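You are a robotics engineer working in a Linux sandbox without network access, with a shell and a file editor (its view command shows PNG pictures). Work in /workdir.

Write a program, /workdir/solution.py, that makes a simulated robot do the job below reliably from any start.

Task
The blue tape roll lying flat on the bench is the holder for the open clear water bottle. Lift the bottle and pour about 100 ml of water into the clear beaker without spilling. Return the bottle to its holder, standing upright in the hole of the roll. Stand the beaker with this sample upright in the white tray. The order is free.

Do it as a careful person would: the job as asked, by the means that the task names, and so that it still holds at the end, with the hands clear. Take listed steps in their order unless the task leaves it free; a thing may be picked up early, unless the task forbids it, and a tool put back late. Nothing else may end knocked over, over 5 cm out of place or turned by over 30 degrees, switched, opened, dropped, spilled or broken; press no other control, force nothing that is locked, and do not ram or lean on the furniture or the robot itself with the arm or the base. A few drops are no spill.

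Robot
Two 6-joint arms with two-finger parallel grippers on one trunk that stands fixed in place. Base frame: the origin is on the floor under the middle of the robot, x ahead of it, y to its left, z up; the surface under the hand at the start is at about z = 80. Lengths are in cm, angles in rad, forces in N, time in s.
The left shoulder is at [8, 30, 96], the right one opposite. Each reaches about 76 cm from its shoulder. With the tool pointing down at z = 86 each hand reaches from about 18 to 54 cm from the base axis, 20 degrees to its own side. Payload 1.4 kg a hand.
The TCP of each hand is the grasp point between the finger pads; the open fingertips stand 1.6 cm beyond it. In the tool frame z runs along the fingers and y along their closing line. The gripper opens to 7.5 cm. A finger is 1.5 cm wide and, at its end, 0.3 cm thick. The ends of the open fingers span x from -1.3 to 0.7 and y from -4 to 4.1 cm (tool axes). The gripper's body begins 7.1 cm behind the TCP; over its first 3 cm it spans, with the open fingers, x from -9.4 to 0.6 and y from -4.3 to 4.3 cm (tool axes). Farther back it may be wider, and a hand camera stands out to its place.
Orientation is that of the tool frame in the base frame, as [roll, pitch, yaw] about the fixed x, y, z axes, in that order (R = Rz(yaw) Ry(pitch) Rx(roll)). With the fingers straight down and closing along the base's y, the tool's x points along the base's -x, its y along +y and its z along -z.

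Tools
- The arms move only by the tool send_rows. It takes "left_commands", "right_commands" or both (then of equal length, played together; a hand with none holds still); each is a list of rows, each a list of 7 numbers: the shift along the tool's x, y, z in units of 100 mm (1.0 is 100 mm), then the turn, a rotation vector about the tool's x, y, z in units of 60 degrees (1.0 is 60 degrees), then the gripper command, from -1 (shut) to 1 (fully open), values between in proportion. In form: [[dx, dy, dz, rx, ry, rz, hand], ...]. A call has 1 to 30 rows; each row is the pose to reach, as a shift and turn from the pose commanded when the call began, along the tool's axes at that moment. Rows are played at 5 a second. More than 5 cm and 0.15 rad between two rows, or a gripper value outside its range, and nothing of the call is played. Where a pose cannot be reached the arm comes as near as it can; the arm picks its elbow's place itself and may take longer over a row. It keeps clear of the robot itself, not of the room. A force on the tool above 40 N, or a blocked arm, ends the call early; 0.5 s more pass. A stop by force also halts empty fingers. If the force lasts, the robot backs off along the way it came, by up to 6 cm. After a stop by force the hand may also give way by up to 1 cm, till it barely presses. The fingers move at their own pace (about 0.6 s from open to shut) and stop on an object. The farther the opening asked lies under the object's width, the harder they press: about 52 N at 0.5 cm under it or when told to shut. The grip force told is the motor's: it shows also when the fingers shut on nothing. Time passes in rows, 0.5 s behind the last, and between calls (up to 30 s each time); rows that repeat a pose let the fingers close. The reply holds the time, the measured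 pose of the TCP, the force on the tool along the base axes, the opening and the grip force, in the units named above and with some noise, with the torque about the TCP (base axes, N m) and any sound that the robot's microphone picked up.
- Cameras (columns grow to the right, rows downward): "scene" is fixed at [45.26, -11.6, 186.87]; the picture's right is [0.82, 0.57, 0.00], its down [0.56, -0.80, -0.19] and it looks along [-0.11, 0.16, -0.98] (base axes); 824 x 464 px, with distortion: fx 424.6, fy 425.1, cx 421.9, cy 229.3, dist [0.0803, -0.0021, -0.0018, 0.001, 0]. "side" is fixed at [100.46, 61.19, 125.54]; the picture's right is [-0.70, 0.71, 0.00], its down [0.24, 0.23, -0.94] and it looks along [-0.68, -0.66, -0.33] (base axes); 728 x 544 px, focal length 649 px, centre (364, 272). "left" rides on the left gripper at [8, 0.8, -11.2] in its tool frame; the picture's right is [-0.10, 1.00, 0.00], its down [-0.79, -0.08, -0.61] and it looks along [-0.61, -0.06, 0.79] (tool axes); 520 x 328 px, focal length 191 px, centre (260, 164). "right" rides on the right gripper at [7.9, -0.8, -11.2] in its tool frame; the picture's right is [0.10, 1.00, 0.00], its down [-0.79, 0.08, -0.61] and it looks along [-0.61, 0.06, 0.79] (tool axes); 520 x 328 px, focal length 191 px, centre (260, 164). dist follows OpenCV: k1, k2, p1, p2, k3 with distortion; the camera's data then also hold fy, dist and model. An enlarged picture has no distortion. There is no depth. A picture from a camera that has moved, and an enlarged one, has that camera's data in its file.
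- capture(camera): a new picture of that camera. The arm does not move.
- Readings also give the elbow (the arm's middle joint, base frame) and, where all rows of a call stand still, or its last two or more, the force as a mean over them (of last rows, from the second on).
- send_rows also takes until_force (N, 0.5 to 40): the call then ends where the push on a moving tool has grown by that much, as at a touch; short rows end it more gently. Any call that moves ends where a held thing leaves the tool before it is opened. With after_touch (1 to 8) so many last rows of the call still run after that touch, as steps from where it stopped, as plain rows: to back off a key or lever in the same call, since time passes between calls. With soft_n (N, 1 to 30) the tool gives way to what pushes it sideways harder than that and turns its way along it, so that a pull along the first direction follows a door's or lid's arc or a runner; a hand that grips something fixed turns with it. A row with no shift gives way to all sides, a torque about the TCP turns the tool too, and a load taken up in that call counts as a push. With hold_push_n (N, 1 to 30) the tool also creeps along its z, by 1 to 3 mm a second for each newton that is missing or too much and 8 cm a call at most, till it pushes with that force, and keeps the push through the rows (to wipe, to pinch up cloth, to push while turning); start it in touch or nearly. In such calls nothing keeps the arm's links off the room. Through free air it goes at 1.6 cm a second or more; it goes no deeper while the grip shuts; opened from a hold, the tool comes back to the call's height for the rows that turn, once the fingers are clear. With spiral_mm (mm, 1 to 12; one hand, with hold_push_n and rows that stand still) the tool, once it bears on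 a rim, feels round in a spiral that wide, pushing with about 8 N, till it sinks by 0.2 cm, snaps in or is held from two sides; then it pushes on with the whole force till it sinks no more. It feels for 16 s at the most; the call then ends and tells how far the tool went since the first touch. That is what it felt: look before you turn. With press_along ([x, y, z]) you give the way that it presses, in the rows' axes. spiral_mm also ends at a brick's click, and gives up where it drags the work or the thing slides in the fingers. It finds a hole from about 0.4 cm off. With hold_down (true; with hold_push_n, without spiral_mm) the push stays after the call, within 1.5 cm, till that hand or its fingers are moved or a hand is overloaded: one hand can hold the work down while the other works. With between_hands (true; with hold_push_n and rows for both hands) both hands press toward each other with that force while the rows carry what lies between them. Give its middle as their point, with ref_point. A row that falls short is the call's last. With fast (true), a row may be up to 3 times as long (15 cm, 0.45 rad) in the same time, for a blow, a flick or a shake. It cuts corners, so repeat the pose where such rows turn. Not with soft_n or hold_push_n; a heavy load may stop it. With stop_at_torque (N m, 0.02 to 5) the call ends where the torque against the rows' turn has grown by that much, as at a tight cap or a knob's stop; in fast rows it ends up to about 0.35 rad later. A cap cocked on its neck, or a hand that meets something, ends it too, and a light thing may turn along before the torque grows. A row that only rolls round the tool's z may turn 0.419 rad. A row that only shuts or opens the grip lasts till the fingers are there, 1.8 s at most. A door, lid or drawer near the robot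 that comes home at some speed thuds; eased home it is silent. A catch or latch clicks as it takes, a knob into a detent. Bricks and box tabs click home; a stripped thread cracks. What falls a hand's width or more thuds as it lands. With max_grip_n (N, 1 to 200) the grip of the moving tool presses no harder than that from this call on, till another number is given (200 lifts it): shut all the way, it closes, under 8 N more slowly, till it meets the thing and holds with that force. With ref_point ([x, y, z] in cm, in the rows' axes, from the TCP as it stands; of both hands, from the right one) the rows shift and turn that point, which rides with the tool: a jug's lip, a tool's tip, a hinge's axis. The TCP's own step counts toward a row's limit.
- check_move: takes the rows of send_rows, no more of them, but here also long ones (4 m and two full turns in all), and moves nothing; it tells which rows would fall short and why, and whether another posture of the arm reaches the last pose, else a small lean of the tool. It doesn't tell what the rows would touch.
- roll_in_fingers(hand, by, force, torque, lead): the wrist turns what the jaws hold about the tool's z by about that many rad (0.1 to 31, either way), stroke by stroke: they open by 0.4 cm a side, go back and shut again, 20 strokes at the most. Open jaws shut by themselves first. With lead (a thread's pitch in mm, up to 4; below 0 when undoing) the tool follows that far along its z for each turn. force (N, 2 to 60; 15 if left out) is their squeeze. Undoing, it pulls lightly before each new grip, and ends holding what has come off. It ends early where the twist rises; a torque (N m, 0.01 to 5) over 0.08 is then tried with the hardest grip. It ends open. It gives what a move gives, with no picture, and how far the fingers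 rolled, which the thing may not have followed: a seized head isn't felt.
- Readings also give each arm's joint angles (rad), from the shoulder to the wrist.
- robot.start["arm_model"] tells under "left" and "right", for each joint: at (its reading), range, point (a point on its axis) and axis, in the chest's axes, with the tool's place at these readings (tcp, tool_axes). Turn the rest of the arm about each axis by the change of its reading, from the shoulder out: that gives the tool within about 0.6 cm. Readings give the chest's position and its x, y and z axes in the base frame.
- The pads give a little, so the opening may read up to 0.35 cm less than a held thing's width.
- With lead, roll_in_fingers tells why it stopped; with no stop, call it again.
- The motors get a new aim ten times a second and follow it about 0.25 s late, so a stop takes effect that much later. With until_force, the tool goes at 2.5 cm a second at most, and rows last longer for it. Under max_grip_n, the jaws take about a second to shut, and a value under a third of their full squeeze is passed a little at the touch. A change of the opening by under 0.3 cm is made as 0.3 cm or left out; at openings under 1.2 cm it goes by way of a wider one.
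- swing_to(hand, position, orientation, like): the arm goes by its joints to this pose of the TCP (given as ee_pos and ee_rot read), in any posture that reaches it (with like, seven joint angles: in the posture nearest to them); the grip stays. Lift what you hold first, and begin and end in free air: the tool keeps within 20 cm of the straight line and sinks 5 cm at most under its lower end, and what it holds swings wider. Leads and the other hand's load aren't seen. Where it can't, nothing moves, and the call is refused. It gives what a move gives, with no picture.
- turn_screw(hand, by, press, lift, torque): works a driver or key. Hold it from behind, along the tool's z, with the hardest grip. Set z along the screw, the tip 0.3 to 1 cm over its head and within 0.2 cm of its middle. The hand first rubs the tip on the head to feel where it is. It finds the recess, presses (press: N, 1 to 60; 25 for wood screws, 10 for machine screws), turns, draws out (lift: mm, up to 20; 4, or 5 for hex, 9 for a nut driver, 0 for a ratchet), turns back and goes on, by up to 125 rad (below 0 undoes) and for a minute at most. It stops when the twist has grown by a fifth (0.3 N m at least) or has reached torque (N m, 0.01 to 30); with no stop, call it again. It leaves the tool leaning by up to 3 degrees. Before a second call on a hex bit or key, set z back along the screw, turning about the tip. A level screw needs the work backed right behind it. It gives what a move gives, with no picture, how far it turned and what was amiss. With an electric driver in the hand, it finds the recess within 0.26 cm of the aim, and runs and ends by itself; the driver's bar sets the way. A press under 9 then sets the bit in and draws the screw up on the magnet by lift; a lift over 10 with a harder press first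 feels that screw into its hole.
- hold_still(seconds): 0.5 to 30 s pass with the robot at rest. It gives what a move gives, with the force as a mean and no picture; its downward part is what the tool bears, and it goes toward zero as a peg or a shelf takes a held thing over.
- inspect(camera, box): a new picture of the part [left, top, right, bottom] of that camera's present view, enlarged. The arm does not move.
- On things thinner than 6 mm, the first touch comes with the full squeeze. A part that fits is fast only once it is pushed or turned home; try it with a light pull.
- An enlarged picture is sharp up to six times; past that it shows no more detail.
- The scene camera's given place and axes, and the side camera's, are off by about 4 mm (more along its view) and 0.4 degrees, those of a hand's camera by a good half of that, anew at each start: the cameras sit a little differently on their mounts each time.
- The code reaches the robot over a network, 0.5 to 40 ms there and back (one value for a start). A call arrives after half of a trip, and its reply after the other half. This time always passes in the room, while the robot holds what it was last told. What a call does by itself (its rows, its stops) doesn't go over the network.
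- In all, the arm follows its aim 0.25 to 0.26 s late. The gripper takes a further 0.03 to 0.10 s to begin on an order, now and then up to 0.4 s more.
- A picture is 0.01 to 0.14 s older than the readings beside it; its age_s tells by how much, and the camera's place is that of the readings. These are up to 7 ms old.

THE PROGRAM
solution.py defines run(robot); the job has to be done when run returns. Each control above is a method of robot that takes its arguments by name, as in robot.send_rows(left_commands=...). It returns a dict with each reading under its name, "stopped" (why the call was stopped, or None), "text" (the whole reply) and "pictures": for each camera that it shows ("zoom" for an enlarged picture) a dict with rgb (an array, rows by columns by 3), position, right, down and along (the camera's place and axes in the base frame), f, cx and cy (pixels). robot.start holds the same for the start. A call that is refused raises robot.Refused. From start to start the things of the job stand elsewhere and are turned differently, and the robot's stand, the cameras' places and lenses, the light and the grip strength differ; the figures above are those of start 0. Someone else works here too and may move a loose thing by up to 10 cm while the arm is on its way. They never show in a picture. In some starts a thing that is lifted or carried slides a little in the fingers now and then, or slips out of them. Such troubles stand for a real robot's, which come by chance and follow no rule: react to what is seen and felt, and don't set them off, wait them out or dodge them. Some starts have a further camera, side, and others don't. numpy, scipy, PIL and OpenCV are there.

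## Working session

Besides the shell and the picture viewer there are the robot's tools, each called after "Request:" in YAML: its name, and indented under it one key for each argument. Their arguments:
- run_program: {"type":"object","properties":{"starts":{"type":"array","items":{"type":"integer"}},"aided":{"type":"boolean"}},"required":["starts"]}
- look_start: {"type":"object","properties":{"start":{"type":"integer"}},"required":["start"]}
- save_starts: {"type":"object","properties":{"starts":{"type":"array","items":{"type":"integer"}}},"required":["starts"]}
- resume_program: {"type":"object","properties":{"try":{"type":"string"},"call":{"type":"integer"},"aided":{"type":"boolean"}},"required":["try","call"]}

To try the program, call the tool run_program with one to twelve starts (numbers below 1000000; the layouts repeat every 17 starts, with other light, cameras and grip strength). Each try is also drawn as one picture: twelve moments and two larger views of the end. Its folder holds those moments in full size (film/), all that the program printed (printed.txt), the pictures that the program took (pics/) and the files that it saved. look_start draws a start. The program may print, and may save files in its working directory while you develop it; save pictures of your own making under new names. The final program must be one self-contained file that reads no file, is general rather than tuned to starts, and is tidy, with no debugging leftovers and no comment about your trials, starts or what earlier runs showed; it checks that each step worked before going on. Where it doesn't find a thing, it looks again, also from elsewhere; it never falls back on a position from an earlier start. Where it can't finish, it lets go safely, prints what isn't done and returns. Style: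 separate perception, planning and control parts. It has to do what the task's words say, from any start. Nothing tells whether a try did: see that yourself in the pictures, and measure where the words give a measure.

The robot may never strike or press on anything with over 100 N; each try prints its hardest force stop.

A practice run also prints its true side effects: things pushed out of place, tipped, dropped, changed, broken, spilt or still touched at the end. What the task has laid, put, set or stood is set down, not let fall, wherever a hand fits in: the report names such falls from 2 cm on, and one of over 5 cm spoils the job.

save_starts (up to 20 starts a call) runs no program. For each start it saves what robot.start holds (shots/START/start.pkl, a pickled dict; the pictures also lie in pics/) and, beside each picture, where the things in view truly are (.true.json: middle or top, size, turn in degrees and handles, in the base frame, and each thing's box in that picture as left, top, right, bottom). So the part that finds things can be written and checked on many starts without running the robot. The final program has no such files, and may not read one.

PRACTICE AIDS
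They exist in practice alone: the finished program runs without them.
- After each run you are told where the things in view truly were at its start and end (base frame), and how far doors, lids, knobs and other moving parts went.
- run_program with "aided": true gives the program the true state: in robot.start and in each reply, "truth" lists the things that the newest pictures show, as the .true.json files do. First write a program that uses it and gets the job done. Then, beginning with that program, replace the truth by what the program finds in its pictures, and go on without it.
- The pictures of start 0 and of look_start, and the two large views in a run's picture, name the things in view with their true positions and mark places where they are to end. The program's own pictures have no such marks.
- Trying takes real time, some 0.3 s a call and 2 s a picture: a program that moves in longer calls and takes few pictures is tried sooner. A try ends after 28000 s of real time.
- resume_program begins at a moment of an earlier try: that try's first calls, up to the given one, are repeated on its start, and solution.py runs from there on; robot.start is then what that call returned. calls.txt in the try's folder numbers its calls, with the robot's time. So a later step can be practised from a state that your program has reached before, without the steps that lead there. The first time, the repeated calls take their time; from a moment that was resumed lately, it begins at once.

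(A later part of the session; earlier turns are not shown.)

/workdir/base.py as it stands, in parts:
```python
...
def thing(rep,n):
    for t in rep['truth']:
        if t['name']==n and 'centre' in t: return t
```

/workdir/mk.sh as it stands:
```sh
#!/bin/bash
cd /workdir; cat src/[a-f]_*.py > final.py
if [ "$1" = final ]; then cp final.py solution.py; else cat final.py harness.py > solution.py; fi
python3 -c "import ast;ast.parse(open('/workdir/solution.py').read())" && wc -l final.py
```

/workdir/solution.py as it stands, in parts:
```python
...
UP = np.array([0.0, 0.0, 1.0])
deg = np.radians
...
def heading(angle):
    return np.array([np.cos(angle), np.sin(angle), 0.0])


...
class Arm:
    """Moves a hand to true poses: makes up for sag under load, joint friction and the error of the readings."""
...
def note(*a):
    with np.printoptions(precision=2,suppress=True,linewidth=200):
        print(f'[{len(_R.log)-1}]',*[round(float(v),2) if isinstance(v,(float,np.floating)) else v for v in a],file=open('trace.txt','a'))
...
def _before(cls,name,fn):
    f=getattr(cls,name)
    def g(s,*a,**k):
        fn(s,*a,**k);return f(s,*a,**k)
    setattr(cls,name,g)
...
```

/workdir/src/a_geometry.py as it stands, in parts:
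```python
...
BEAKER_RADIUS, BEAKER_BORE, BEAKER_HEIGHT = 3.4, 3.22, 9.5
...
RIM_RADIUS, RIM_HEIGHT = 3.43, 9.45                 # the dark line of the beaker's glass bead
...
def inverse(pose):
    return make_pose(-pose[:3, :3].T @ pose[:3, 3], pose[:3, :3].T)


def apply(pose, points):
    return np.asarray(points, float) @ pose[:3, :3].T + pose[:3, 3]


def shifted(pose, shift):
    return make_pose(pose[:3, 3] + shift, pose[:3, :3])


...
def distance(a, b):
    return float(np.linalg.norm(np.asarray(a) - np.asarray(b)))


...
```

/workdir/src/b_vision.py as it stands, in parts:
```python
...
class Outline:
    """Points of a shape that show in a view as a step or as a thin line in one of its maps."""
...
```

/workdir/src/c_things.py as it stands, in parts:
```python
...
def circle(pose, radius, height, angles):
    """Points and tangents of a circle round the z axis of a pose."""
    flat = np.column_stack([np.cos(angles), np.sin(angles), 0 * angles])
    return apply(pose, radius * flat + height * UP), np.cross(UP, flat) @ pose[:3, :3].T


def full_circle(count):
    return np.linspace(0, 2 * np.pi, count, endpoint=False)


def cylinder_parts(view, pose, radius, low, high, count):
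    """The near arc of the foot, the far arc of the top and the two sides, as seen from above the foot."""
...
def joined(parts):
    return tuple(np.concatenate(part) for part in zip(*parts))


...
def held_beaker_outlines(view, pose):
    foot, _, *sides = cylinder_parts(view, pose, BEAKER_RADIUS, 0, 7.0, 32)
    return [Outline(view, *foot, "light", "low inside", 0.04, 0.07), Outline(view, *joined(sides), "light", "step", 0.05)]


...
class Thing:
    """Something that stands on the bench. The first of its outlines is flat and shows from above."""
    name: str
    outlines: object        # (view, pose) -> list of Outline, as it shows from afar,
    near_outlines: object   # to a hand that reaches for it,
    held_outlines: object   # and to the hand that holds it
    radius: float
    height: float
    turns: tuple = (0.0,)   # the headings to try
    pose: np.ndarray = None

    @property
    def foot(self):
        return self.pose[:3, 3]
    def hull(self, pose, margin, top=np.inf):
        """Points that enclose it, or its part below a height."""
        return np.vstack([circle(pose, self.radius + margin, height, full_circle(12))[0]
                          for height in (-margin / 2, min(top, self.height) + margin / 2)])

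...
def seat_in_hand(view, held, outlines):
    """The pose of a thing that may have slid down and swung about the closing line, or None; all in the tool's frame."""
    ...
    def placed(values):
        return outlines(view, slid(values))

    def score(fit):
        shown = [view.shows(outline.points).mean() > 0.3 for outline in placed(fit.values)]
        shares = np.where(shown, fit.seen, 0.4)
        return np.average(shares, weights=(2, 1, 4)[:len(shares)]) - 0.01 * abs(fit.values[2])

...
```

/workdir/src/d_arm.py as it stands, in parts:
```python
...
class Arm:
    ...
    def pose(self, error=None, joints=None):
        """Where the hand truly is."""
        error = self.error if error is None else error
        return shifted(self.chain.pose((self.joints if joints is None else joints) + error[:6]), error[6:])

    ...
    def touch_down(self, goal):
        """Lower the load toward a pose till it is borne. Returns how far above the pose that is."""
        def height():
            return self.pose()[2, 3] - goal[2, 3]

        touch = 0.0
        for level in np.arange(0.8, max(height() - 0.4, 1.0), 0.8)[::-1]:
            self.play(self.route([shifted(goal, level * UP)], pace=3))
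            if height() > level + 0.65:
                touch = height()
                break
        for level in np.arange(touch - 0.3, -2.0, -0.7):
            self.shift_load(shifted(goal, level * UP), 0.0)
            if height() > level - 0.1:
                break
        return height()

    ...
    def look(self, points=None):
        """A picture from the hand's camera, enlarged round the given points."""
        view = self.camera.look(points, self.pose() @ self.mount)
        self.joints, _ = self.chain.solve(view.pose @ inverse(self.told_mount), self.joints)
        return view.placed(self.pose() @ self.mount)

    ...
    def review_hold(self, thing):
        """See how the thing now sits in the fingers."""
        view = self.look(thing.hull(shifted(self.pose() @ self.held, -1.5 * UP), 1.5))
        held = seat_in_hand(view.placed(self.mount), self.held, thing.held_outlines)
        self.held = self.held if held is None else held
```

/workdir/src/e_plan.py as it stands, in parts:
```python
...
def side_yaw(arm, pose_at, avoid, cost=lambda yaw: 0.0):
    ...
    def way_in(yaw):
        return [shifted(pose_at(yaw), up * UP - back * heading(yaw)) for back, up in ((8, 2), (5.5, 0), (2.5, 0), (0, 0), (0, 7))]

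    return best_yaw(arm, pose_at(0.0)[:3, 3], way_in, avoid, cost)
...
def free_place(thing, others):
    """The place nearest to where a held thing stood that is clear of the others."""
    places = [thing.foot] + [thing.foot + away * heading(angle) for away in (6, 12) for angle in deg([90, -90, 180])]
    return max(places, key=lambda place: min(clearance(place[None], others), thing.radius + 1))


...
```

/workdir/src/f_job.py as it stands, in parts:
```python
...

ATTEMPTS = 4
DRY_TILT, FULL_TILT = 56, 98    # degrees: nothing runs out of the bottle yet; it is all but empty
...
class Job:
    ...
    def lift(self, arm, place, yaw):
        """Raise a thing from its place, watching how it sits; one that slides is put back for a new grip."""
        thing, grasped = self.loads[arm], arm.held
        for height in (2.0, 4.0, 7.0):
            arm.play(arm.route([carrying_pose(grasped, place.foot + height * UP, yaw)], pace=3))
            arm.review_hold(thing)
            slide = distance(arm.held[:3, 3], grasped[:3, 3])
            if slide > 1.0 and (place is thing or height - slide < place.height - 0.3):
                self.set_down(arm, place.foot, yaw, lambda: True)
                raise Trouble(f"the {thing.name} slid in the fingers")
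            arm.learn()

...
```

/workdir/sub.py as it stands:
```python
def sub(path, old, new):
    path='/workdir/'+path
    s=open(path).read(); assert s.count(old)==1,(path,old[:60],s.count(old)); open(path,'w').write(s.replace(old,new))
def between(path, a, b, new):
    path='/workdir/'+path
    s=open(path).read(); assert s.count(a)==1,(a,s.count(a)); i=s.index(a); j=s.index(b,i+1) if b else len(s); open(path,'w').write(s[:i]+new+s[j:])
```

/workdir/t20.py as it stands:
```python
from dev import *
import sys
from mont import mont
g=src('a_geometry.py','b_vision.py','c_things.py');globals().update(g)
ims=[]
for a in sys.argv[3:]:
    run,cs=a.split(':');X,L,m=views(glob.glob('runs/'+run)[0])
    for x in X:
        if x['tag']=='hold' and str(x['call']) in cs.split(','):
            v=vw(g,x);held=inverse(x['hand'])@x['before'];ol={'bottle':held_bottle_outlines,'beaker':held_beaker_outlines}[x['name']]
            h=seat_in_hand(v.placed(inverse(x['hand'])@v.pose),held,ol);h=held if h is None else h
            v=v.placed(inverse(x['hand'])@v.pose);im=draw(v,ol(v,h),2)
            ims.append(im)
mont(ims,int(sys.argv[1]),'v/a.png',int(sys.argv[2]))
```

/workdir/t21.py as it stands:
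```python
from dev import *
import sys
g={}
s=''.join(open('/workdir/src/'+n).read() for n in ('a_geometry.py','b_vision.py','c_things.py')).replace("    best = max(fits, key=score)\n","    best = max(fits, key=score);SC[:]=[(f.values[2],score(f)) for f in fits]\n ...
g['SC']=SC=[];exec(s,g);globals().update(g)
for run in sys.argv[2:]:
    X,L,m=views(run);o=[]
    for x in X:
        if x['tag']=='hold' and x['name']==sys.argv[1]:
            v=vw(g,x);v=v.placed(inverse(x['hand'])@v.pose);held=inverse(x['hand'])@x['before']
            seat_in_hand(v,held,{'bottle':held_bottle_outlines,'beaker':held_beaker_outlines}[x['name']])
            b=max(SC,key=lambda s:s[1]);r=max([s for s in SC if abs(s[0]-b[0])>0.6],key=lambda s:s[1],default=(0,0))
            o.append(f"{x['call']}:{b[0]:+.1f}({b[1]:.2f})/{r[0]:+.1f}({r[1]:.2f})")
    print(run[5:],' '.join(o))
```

View /workdir/v/a.png

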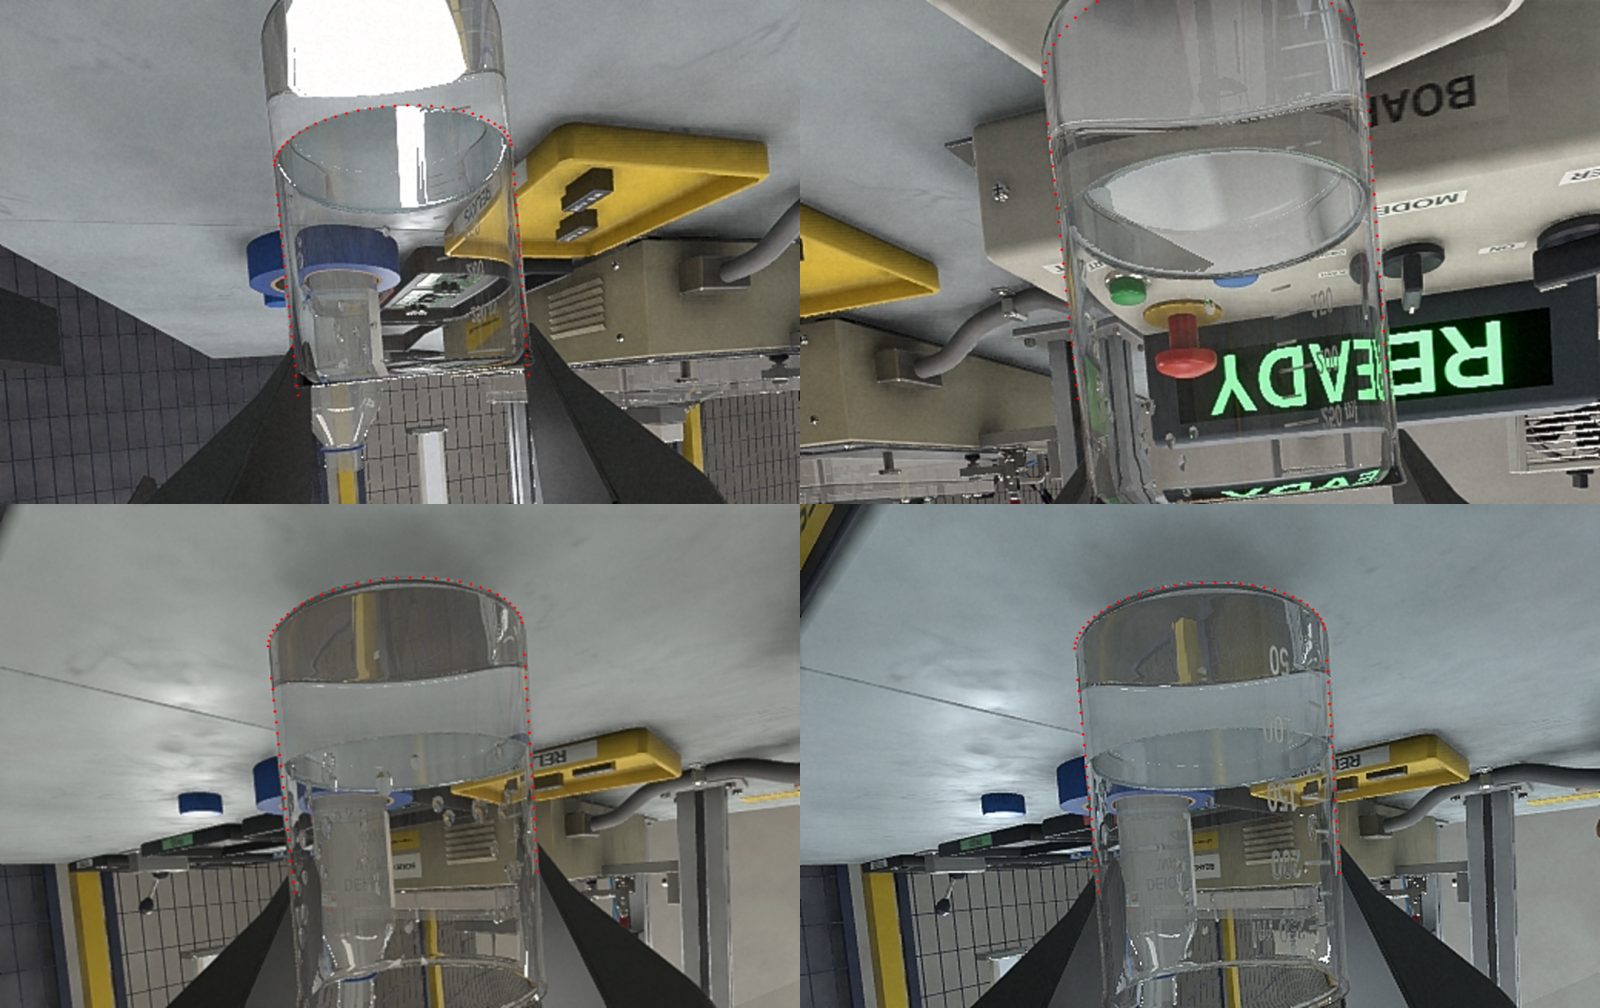

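```bash
cd /workdir && python3 - <<'E'
from sub import *
between('src/c_things.py','def held_beaker_outlines','def tray_outlines','''def held_beaker_outlines(view, pose):
    foot, _, *sides = cylinder_parts(view, pose, BEAKER_RADIUS, 0, 7.0, 32)
    return [Outline(view, *foot, "light", "low inside", 0.04, 0.07), Outline(view, *joined(sides), "light", "step", 0.05),
            Outline(view, *circle(pose, RIM_RADIUS, RIM_HEIGHT, full_circle(40)), "light", "line", 0.06, 0.07)]


''')
E
python3 t21.py beaker runs/016_start* runs/015_start*;  python3 t15.py beaker runs/016_start* runs/015_start4;  python3 t20.py 2 800 015_start4:117,123 016_start15:129 016_start0:149
```

```text
016_start0 149:+0.2(0.71)/-2.2(0.45) 151:+0.0(0.82)/-1.4(0.39) 153:-0.1(0.78)/-1.5(0.42) 157:-0.1(0.67)/-4.0(0.47)
016_start1 132:-0.3(0.79)/-3.7(0.42) 134:-0.1(0.79)/-3.7(0.48) 136:-0.1(0.85)/-3.5(0.44) 139:-3.5(0.56)/-0.1(0.55)
016_start15 129:+0.2(0.74)/-2.2(0.46) 159:+0.2(0.75)/-2.2(0.39) 161:-0.0(0.82)/-2.3(0.45) 163:-0.0(0.89)/-3.2(0.44) 169:-0.1(0.80)/-4.2(0.42)
016_start17 111:-0.1(0.73)/-2.6(0.37) 113:-0.2(0.83)/-3.1(0.39) 115:-0.2(0.74)/-3.8(0.40) 117:-0.1(0.74)/-3.8(0.51)
016_start2 143:+0.3(0.87)/-4.0(0.35) 145:-0.1(0.79)/-4.1(0.32) 147:-0.1(0.78)/-4.0(0.45) 150:-0.1(0.69)/-3.9(0.48)
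016_start4 107:-0.2(0.76)/-4.3(0.38) 109:-0.1(0.63)/-3.7(0.33) 111:-0.1(0.66)/-3.0(0.33) 114:-0.2(0.67)/-4.0(0.58)
016_start5 140:-0.1(0.67)/-3.4(0.39) 142:-0.1(0.73)/-2.8(0.39) 144:-0.1(0.74)/-3.6(0.43) 147:+0.0(0.68)/-3.4(0.40)
016_start7 121:-0.1(0.77)/-3.3(0.42) 123:-0.0(0.82)/-3.6(0.38) 125:-0.1(0.78)/-4.1(0.46) 130:-0.1(0.70)/-3.6(0.45)
015_start0 102:+0.2(0.80)/-2.9(0.43) 109:-0.0(0.79)/-3.9(0.52)
015_start10 102:+0.0(0.78)/-2.9(0.42) 109:-0.1(0.64)/-3.9(0.37)
015_start11 110:+0.2(0.86)/-2.8(0.52) 116:-0.1(0.70)/-3.2(0.43)
015_start13 105:+0.1(0.79)/-3.7(0.34) 110:-0.1(0.67)/-3.3(0.50)
015_start14 101:-0.1(0.77)/-3.2(0.44) 106:-0.1(0.65)/-3.3(0.42)
015_start15 
015_start16 102:+0.1(0.74)/-3.1(0.36) 108:-0.1(0.62)/-3.6(0.41)
015_start4 117:-3.1(0.62)/-0.2(0.43) 123:-0.4(0.61)/-2.4(0.56)
015_start5 
015_start6 106:-0.2(0.69)/-3.5(0.52) 112:+0.0(0.65)/-3.3(0.48)
015_start7 110:+0.0(0.81)/-3.5(0.37) 116:-0.1(0.65)/-3.3(0.46)
015_start9 102:-0.1(0.80)/-3.0(0.54) 109:+0.0(0.70)/-3.9(0.51)
016_start0 149 [-0.6   0.11  0.2 ] +2.7 | [-0.47  0.07  0.16] +1.8 || [0.97 0.81 0.56] tilt 2.2/1 dz +0.37
016_start0 151 [-0.05  0.01  0.02] +0.1 | [-0.06  0.02  0.02] +0.1 || [0.97 0.93 0.73] tilt 2.8/0 dz +0.34
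016_start0 153 [ 0.13  0.04 -0.07] -0.5 | [ 0.08  0.04 -0.05] -0.1 || [0.97 0.76 0.7 ] tilt 2.1/0 dz +0.40
016_start0 157 [-0.09 -0.04 -0.07] +0.4 | [ 0.04 -0.03 -0.1 ] -0.7 || [0.75 0.71 0.63] tilt 0.6/3 dz +0.18
016_start1 132 [ 0.23  0.04 -0.32] +0.0 | [ 0.2   0.04 -0.32] +0.3 || [1.   0.83 0.68] tilt 0.6/0 dz -0.06
016_start1 134 [ 0.13 -0.04 -0.14] +0.6 | [ 0.02  0.   -0.08] +1.1 || [1.   0.79 0.7 ] tilt 0.4/0 dz -0.04
016_start1 136 [ 0.08 -0.02 -0.12] +0.9 | [ 0.02 -0.01 -0.09] +1.3 || [1.   0.83 0.77] tilt 0.4/0 dz -0.08
016_start1 139 [-0.05 -0.04 -3.55] +0.2 | [-0.06 -0.04  3.23] +0.2 || [0.   0.55 0.7 ] tilt 0.1/1 dz -3.69
016_start15 129 [-0.75  0.03  0.18] +3.6 | [-0.61  0.03  0.13] +2.6 || [1.   0.86 0.58] tilt 3.6/0 dz +0.26
016_start15 159 [-0.75 -0.    0.2 ] +3.6 | [-0.65 -0.01  0.18] +2.7 || [0.94 0.81 0.64] tilt 3.5/0 dz +0.33
016_start15 161 [ 0.03 -0.01 -0.01] -0.5 | [ 0.03 -0.01 -0.01] -0.5 || [0.97 0.79 0.75] tilt 2.8/0 dz +0.32
016_start15 163 [ 0.02  0.02 -0.03] +0.2 | [-0.04  0.01 -0.01] +0.5 || [0.97 0.79 0.87] tilt 3.1/0 dz +0.31
016_start15 169 [ 0.02  0.05 -0.13] +1.6 | [ 0.01  0.04 -0.13] +1.8 || [0.91 0.79 0.75] tilt 1.8/2 dz +0.06
016_start17 111 [-0.01  0.04 -0.12] +1.7 | [-0.1   0.04 -0.15] +3.5 || [0.97 0.93 0.56] tilt 1.6/0 dz +0.14
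016_start17 113 [ 0.02  0.   -0.16] +2.3 | [ 0.   -0.   -0.15] +2.5 || [0.97 0.74 0.79] tilt 2.7/0 dz +0.19
016_start17 115 [ 0.09  0.03 -0.15] +1.4 | [ 0.02  0.   -0.12] +1.8 || [0.94 0.86 0.62] tilt 1.9/0 dz +0.16
016_start17 117 [ 0.06 -0.01 -0.15] +0.7 | [-0.07  0.   -0.08] +1.7 || [0.72 0.88 0.72] tilt 0.4/1 dz -0.03
016_start2 143 [-0.15 -0.08  0.26] +1.6 | [-0.15 -0.07  0.26] +1.6 || [0.97 0.86 0.83] tilt 1.8/0 dz +0.25
016_start2 145 [ 0.18 -0.04 -0.14] +0.2 | [ 0.1  -0.03 -0.12] +0.8 || [1.   0.76 0.69] tilt 1.1/0 dz +0.15
016_start2 147 [ 0.06 -0.01 -0.11] +1.0 | [ 0.01  0.   -0.09] +1.3 || [1.   0.98 0.62] tilt 1.1/0 dz +0.23
016_start2 150 [ 0.05  0.01 -0.1 ] +0.8 | [-0.05 -0.   -0.07] +1.5 || [0.59 0.83 0.71] tilt 0.6/2 dz +0.05
016_start4 107 [ 0.03 -0.04 -0.17] +0.2 | [-0.03 -0.04 -0.13] +0.5 || [0.94 0.86 0.65] tilt 0.2/0 dz +0.14
016_start4 109 [ 0.02 -0.01 -0.05] +0.6 | [-0.05  0.01 -0.  ] +0.8 || [0.94 0.74 0.45] tilt 0.5/0 dz +0.19
016_start4 111 [-0.05 -0.   -0.05] +1.3 | [-0.07  0.   -0.04] +1.4 || [0.75 0.9  0.56] tilt 1.0/0 dz +0.28
016_start4 114 [ 0.23 -0.   -0.18] -0.1 | [ 0.15 -0.01 -0.16] +0.5 || [0.53 0.83 0.7 ] tilt 0.7/2 dz -0.18
016_start5 140 [ 0.06 -0.22 -0.08] +2.4 | [ 0.02 -0.21 -0.07] +3.0 || [0.97 0.71 0.52] tilt 2.0/0 dz +0.11
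016_start5 142 [-0.04 -0.04 -0.11] +2.3 | [-0.06 -0.03 -0.12] +2.6 || [1.   0.62 0.63] tilt 2.0/1 dz +0.09
016_start5 144 [ 0.08  0.05 -0.07] +0.3 | [ 0.06  0.05 -0.07] +0.5 || [0.94 0.62 0.68] tilt 1.3/1 dz +0.10
016_start5 147 [-0.14 -0.07  0.01] +0.9 | [-0.08 -0.05 -0.01] +0.5 || [0.84 0.76 0.58] tilt 0.8/1 dz -0.12
016_start7 121 [-0.    0.18 -0.1 ] -0.1 | [ 0.01  0.17 -0.1 ] -0.2 || [0.97 0.79 0.67] tilt 0.3/0 dz +0.06
016_start7 123 [ 0.02 -0.02 -0.02] +0.1 | [-0.02 -0.01 -0.  ] +0.4 || [1.   0.86 0.72] tilt 0.4/0 dz -0.00
016_start7 125 [ 0.14 -0.05 -0.12] +0.1 | [ 0.1  -0.03 -0.1 ] +0.4 || [1.   0.69 0.7 ] tilt 1.0/0 dz -0.05
016_start7 130 [-0.02 -0.04 -0.11] -0.3 | [-0.14 -0.02 -0.05] +0.3 || [0.75 0.81 0.66] tilt 0.3/2 dz -0.48
015_start4 117 [-0.33 -0.21 -3.05] +0.9 | [-0.38 -0.13  0.39] +1.5 || [0.75 0.83 0.72] tilt 0.9/2 dz +0.17
015_start4 123 [-0.06 -0.02 -0.44] -0.0 | [-0.08 -0.01 -0.37] -0.1 || [0.09 0.9  0.64] tilt 0.4/2 dz -0.14
```

View /workdir/v/a.png

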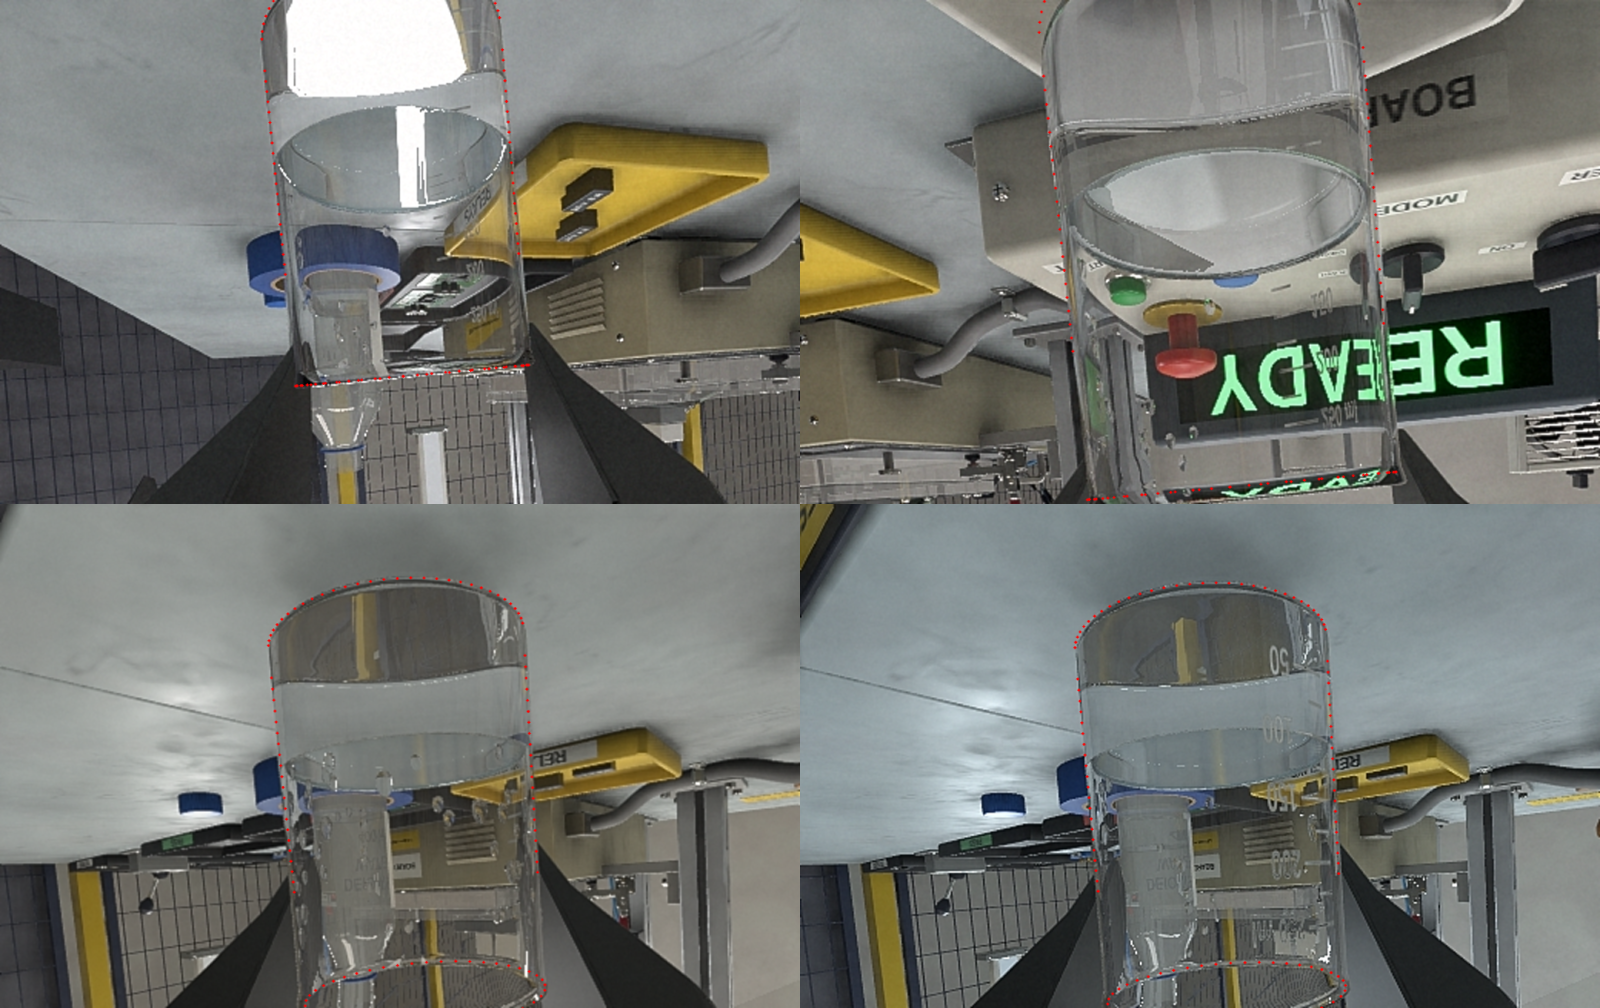

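```bash
cd /workdir && python3 - <<'E'
from sub import *
sub('src/c_things.py','np.average(shares, weights=(2, 1, 4)[:len(shares)])','np.average(shares, weights=(2, 1, 3))')
sub('src/c_things.py','''        shares = np.where(shown, fit.seen, 0.4)
        return np.average(shares, weights=(2, 1, 3))''','''        return np.average(np.where(shown, fit.seen, 0.4), weights=(2, 1, 3))''')
sub('src/c_things.py','''    held_outlines: object   # and to the hand that holds it''','''    held_outlines: object   # and to the hand that holds it: its foot, its sides and its upper part''')
between('src/d_arm.py','        view = self.look(thing.hull(shifted(self.pose() @ self.held','        self.held = self.held if','''        held = seat_in_hand(self.look().placed(self.mount), self.held, thing.held_outlines)
''')
sub('src/d_arm.py','np.arange(touch - 0.3, -2.0, -0.7)','np.arange(touch - 0.3, -3.2, -0.7)')
sub('src/f_job.py','slide = distance(arm.held[:3, 3], grasped[:3, 3])','slide = -apply(inverse(grasped), arm.held[:3, 3])[2]')
sub('src/f_job.py','ATTEMPTS = 4','ATTEMPTS = 10')
E
python3 t21.py bottle runs/016_start* runs/015_start15; python3 t21.py beaker runs/016_start1 runs/016_start4 runs/015_start4;  awk 'length>125{print FILENAME": "FNR": "length}' src/*.py
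```

```text
016_start0 32:-3.1(0.53)/+0.2(0.47) 69:+0.1(0.76)/-3.3(0.31) 71:-0.1(0.86)/-1.9(0.40) 73:+0.0(0.83)/-1.0(0.42) 110:-1.0(0.81)/-3.4(0.36) 114:-0.0(0.83)/-0.8(0.39)
016_start1 31:+0.1(0.63)/-0.6(0.52) 33:-0.1(0.77)/-1.9(0.48) 35:+0.0(0.70)/-2.8(0.41) 77:+0.0(0.74)/-0.7(0.56) 81:-0.0(0.76)/-2.1(0.51)
016_start15 35:-0.0(0.73)/-1.0(0.47) 37:-0.4(0.83)/-1.7(0.40) 39:+0.0(0.79)/-1.0(0.38) 84:+0.1(0.71)/-0.9(0.47) 90:-0.0(0.81)/-1.7(0.49)
016_start17 33:+0.2(0.68)/-2.6(0.35) 35:-0.2(0.83)/-1.8(0.49) 37:+0.0(0.80)/-1.0(0.54) 74:+0.0(0.82)/-1.0(0.58) 79:-0.0(0.87)/-0.9(0.55)
016_start2 33:-0.1(0.65)/-0.8(0.46) 35:-0.1(0.78)/-1.9(0.62) 73:-0.1(0.76)/-1.0(0.46) 75:-0.1(0.79)/-1.6(0.42) 77:+0.0(0.74)/-1.1(0.43) 112:+0.0(0.78)/-0.7(0.49) 115:-0.0(0.76)/-2.2(0.46)
016_start4 33:+0.0(0.89)/-1.1(0.46) 35:-0.0(0.89)/-1.1(0.47) 37:+0.0(0.81)/-1.4(0.40) 76:-0.5(0.85)/-1.4(0.56) 80:-0.0(0.89)/-1.0(0.47)
016_start5 44:-0.2(0.59)/-3.6(0.35) 46:+0.1(0.73)/-1.6(0.53) 48:+0.0(0.73)/-1.1(0.39) 85:+0.0(0.79)/-0.7(0.58) 89:-0.0(0.77)/-1.0(0.41)
016_start7 31:-0.2(0.57)/-2.9(0.38) 33:+0.3(0.82)/-0.4(0.53) 35:+0.0(0.84)/-1.0(0.53) 74:-0.4(0.75)/-2.9(0.39) 80:-0.0(0.85)/-1.8(0.53)
015_start15 40:-1.2(0.47)/+0.4(0.43) 82:-0.1(0.59)/-1.3(0.39) 95:-0.4(0.57)/+0.0(0.00) 107:+0.2(0.55)/-0.9(0.37) 120:-0.7(0.55)/+0.0(0.00)
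016_start1 132:-0.3(0.81)/-3.7(0.42) 134:-0.1(0.81)/-3.7(0.47) 136:-0.1(0.86)/-3.5(0.44) 139:-0.1(0.58)/-3.5(0.54)
016_start4 107:-0.2(0.78)/-4.3(0.38) 109:-0.1(0.66)/-3.7(0.33) 111:-0.1(0.68)/-3.0(0.34) 114:-0.2(0.66)/-4.0(0.55)
015_start4 117:-3.1(0.60)/-0.2(0.43) 123:-0.4(0.60)/-2.4(0.55)
src/b_vision.py: 132: 126
src/c_things.py: 196: 131
src/e_plan.py: 43: 130
```

```bash
cd /workdir && python3 - <<'E'
from sub import *
sub('src/e_plan.py','deg([90, -90, 180])','deg([90, 180, -90])')
sub('src/e_plan.py','''        return [shifted(pose_at(yaw), up * UP - back * heading(yaw)) for back, up in ((8, 2), (5.5, 0), (2.5, 0), (0, 0), (0, 7))]''','''        return [shifted(pose_at(yaw), up * UP - back * heading(yaw))
                for back, up in ((8, 2), (5.5, 0), (2.5, 0), (0, 0), (0, 7))]''')
E
awk 'length>120{print FILENAME": "FNR": "$0}' src/*.py
cat > inject1.py <<'E'

_once=set()
def _first(k):
    if k in _once: return False
    _once.add(k);return True
def _i1(s):
    if _first('a'):
        note('INJECT bottle+roll');s.roll.pose=shifted(s.roll.pose,[4,-5,0]);s.bottle.pose=shifted(s.bottle.pose,[4,-5,0])
_before(Job,'take_bottle',_i1)
def _i2(s):
    if _first('b'): note('INJECT tray');s.tray.pose=shifted(s.tray.pose,[-5,4,0])
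_before(Job,'stand_beaker',_i2)
def _i3(s):
    if _first('c'): note('INJECT roll');s.roll.pose=shifted(s.roll.pose,[-3,5,0])
    elif _first('d'): _once.add('hide')
_before(Job,'return_bottle',_i3)
_c0=Arm.calibrate
def _c1(s,*t):
    if 'hide' in _once: _once.discard('hide');note('INJECT hidden');return False
    return _c0(s,*t)
Arm.calibrate=_c1
E
./mk.sh && cat inject1.py >> solution.py
```

```text
src/b_vision.py: 128:         """How well it fits (0 to 1) at each cell of a plane of map values, for each of the ways its normal may point."""
src/b_vision.py: 132:         answers = [self.match(-2.5 * blur * (c * dx + s * dy), -3 * blur ** 2 * (c * c * dxx + 2 * c * s * dxy + s * s * dyy))
src/c_things.py: 81:     return [Outline(view, *foot, "light", "low inside", 0.04, 0.07), Outline(view, *joined(sides), "light", "step", 0.05),
src/c_things.py: 170:     """The pose of a thing that may have slid down and swung about the closing line, or None; all in the tool's frame."""
src/c_things.py: 189:     fit = fit_outlines(lambda shift: beaker_outlines(view, shifted(beaker, shift)), np.zeros(3), 0.1 ** 2 * np.eye(3), 0.3)
src/c_things.py: 196:     offsets, answer = Outline(view, *circle(beaker, RIM_RADIUS, RIM_HEIGHT, angles), "light", "low line", 0.06, 0.09).response(0.6)
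src/c_things.py: 205:     fit = fit_widely(lambda shift: collar_outlines(view, shifted(bottle, shift)), np.zeros(3), 0.6 ** 2 * np.eye(3), 2.5)
src/c_things.py: 220:         rises = [2.5 * blur * way * ndimage.gaussian_filter(view.sample(name, pixels), (blur, 0.7), order=(1, 0)) / contrast
src/d_arm.py: 93:                 rows.append([*(change[:3, 3] / 10).tolist(), *(turn_vector(change[:3, :3]) / deg(60)).tolist(), self.grip])
src/e_plan.py: 63:     rest = make_pose(spot(arm.chain.points[0] + 22.4 * heading(arm.side * swing), 21), attitude(arm.side * swing, deg(60)))
1290 final.py
```

Request:
run_program:
  starts: [20,21,22]
  aided: true

```text
start 20: the program ran to its end; ended at 266 s after 195 calls; force stops 0; side effects: none; picture: runs/017_start20/film.png
truly, at the start (base frame, cm): rinse water bottle middle [58.0, -19.0, 88.4], turned 90.0 degrees; lab beaker middle [50.8, -6.0, 84.7], turned -173.0 degrees; masking tape middle [58.5, -19.0, 81.2], turned 90.0 degrees; weighing tray top [52.6, 25.1, 80.4], turned -32.0 degrees; weighing tray middle [52.6, 25.1, 81.7], turned -32.0 degrees; lid middle [55.0, -32.0, 80.8], turned 90.0 degrees; reset button middle [70.5, 20.5, 86.0], slid to -0.0 (shut 0.0, open 0.4); mode dial middle [73.0, 28.0, 86.4], turned to 0.0 degrees (shut 0.0, open 120.0); rework tray middle [72.0, -30.0, 81.1], turned 90.0 degrees; tester power switch middle [73.0, 34.8, 86.4], turned to 60.0 degrees (shut 0.0, open 60.0); empty-socket board middle [72.0, -24.0, 81.0], turned 90.0 degrees; empty-socket board middle [72.0, -36.0, 81.0], turned 88.0 degrees; start button middle [70.5, 14.7, 86.0], slid to -0.0 (shut 0.0, open 0.4); print button middle [75.8, 45.7, 89.0], slid to -0.0 (shut 0.0, open 0.4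); emergency stop button middle [77.0, 15.5, 87.8], slid to 0.0 (shut 0.0, open 0.8); plug-in relay middle [73.5, -9.5, 81.0], turned 90.0 degrees
truly, at the end (base frame, cm): rinse water bottle middle [58.3, -18.8, 88.4], turned 89.0 degrees; lab beaker middle [53.4, 25.0, 85.1], turned -165.0 degrees; masking tape middle [58.3, -18.9, 81.2], turned 90.0 degrees; weighing tray top [52.6, 25.1, 80.4], turned -32.0 degrees; lid middle [55.0, -32.0, 80.8], turned 90.0 degrees; weighing tray middle [52.6, 25.1, 81.7], turned -32.0 degrees
truly, parts that move: reset button slides from 0 (shut) to 4 (open) mm: -0 at the start, -0 to -0 on the way, -0 at the end; mode dial turns from 0 (shut) to 120 (open) degrees: 0 at the start, 0 to 0 on the way, 0 at the end; tester power switch turns from 0 (shut) to 60 (open) degrees: 60 at the start, 60 to 60 on the way, 60 at the end; start button slides from 0 (shut) to 4 (open) mm: -0 at the start, -0 to -0 on the way, -0 at the end; print button slides from 0 (shut) to 4 (open) mm: -0 at the start, -0 to -0 on the way, -0 at the end; emergency stop button slides from 0 (shut) to 8 (open) mm: 0 at the start, 0 to 0 on the way, 0 at the end; printer switch turns from 0 (shut) to 60 (open) degrees: 60 at the start, 60 to 60 on the way, 60 at the end; outer clamp bar turns from 0 (shut) to 88 (open) degrees: 0 at the start, 0 to 0 on the way, 0 at the end
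Trouble: the bottle has been moved
Trouble: the right hand does not see the tape roll where it stood
Trouble: the tray has been moved
Done, with 94 ml in the beaker.

start 21: the program ran to its end; ended at 327 s after 250 calls; force stops 0; side effects: none; picture: runs/017_start21/film.png
truly, at the start (base frame, cm): rinse water bottle middle [43.0, -19.0, 88.4], turned 90.0 degrees; lab beaker middle [43.1, 2.8, 84.7], turned 54.0 degrees; masking tape middle [43.5, -19.0, 81.2], turned 90.0 degrees; weighing tray top [42.1, 23.1, 80.4], turned 17.0 degrees; lid middle [40.0, -32.0, 80.8], turned 90.0 degrees; weighing tray middle [42.1, 23.1, 81.7], turned 17.0 degrees; mode dial middle [58.0, 28.0, 86.4], turned to 0.0 degrees (shut 0.0, open 120.0); reset button middle [55.5, 20.5, 86.0], slid to -0.0 (shut 0.0, open 0.4); tester power switch middle [58.0, 34.8, 86.4], turned to 60.0 degrees (shut 0.0, open 60.0); rework tray middle [57.0, -30.0, 81.1], turned 90.0 degrees; empty-socket board middle [57.0, -24.0, 81.0], turned 90.0 degrees; empty-socket board middle [57.0, -36.0, 81.0], turned 88.0 degrees; start button middle [55.5, 14.7, 86.0], slid to -0.0 (shut 0.0, open 0.4); print button middle [60.8, 45.7, 89.0], slid to -0.0 (shut 0.0, open 0.4); emergency stop button middle [62.0, 15.5, 87.8], slid to 0.0 (shut 0.0, open 0.8); plug-in relay middle [58.5, -9.5, 81.0], turned 90.0 degrees
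truly, at the end (base frame, cm): rinse water bottle middle [43.3, -19.0, 88.4], turned 80.0 degrees; lab beaker middle [42.4, 23.1, 85.1], turned 41.0 degrees; masking tape middle [43.2, -19.1, 81.2], turned 90.0 degrees; weighing tray top [42.1, 23.1, 80.4], turned 17.0 degrees; lid middle [40.0, -32.0, 80.8], turned 90.0 degrees; weighing tray middle [42.1, 23.1, 81.7], turned 17.0 degrees; print button middle [60.8, 45.7, 89.0], slid to -0.0 (shut 0.0, open 0.4); tester power switch middle [58.0, 34.8, 86.4], turned to 60.0 degrees (shut 0.0, open 60.0); empty-socket board middle [57.0, -36.0, 81.0], turned 88.0 degrees; pass tray middle [57.0, -59.0, 81.1], turned 90.0 degrees; printer switch middle [61.6, 51.5, 89.5], turned to 60.0 degrees (shut 0.0, open 60.0)
truly, parts that move: mode dial turns from 0 (shut) to 120 (open) degrees: 0 at the start, 0 to 0 on the way, 0 at the end; reset button slides from 0 (shut) to 4 (open) mm: -0 at the start, -0 to -0 on the way, -0 at the end; tester power switch turns from 0 (shut) to 60 (open) degrees: 60 at the start, 60 to 60 on the way, 60 at the end; start button slides from 0 (shut) to 4 (open) mm: -0 at the start, -0 to -0 on the way, -0 at the end; print button slides from 0 (shut) to 4 (open) mm: -0 at the start, -0 to -0 on the way, -0 at the end; emergency stop button slides from 0 (shut) to 8 (open) mm: 0 at the start, 0 to 0 on the way, 0 at the end; printer switch turns from 0 (shut) to 60 (open) degrees: 60 at the start, 60 to 60 on the way, 60 at the end; outer clamp bar turns from 0 (shut) to 88 (open) degrees: 0 at the start, 0 to 0 on the way, 0 at the end
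Trouble: the bottle has been moved
Trouble: the right hand does not see the tape roll where it stood
Trouble: the left arm was stopped: stopped in row 5 (left hand): the held thing left the tool; the commanded pose is now the measured one
Trouble: the left arm was stopped: stopped in row 6 (left hand): the held thing left the tool; the commanded pose is now the measured one
Done, with 95 ml in the beaker.

start 22: the program ran to its end; ended at 276 s after 203 calls; force stops 0; side effects: none; picture: runs/017_start22/film.png
truly, at the start (base frame, cm): rinse water bottle middle [58.0, -19.0, 88.4], turned 90.0 degrees; lab beaker middle [52.2, -4.9, 84.7], turned 83.0 degrees; masking tape middle [58.5, -19.0, 81.2], turned 90.0 degrees; weighing tray top [50.3, 19.3, 80.4], turned 45.0 degrees; weighing tray middle [50.3, 19.3, 81.7], turned 45.0 degrees; lid middle [55.0, -32.0, 80.8], turned 90.0 degrees; reset button middle [70.5, 20.5, 86.0], slid to -0.0 (shut 0.0, open 0.4); rework tray middle [72.0, -30.0, 81.1], turned 90.0 degrees; mode dial middle [73.0, 28.0, 86.4], turned to 0.0 degrees (shut 0.0, open 120.0); empty-socket board middle [72.0, -24.0, 81.0], turned 90.0 degrees; tester power switch middle [73.0, 34.8, 86.4], turned to 60.0 degrees (shut 0.0, open 60.0); empty-socket board middle [72.0, -36.0, 81.0], turned 88.0 degrees; start button middle [70.5, 14.7, 86.0], slid to -0.0 (shut 0.0, open 0.4); print button middle [75.8, 45.7, 89.0], slid to -0.0 (shut 0.0, open 0.4); emergency stop button middle [77.0, 15.5, 87.8], slid to 0.0 (shut 0.0, open 0.8); plug-in relay middle [73.5, -9.5, 81.0], turned 90.0 degrees
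truly, at the end (base frame, cm): rinse water bottle middle [58.4, -18.9, 88.4], turned 88.0 degrees; lab beaker middle [50.7, 18.9, 85.1], turned 104.0 degrees; masking tape middle [58.4, -19.0, 81.2], turned 90.0 degrees; weighing tray top [50.3, 19.3, 80.4], turned 45.0 degrees; lid middle [55.0, -32.0, 80.8], turned 90.0 degrees; weighing tray middle [50.3, 19.3, 81.7], turned 45.0 degrees
truly, parts that move: reset button slides from 0 (shut) to 4 (open) mm: -0 at the start, -0 to -0 on the way, -0 at the end; mode dial turns from 0 (shut) to 120 (open) degrees: 0 at the start, 0 to 0 on the way, 0 at the end; tester power switch turns from 0 (shut) to 60 (open) degrees: 60 at the start, 60 to 60 on the way, 60 at the end; start button slides from 0 (shut) to 4 (open) mm: -0 at the start, -0 to -0 on the way, -0 at the end; print button slides from 0 (shut) to 4 (open) mm: -0 at the start, -0 to -0 on the way, -0 at the end; emergency stop button slides from 0 (shut) to 8 (open) mm: 0 at the start, 0 to 0 on the way, 0 at the end; printer switch turns from 0 (shut) to 60 (open) degrees: 60 at the start, 60 to 60 on the way, 60 at the end; outer clamp bar turns from 0 (shut) to 88 (open) degrees: 0 at the start, 0 to 0 on the way, 0 at the end
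Trouble: the bottle has been moved
Trouble: the right hand does not see the tape roll where it stood
Trouble: the tray has been moved
Done, with 94 ml in the beaker.
```

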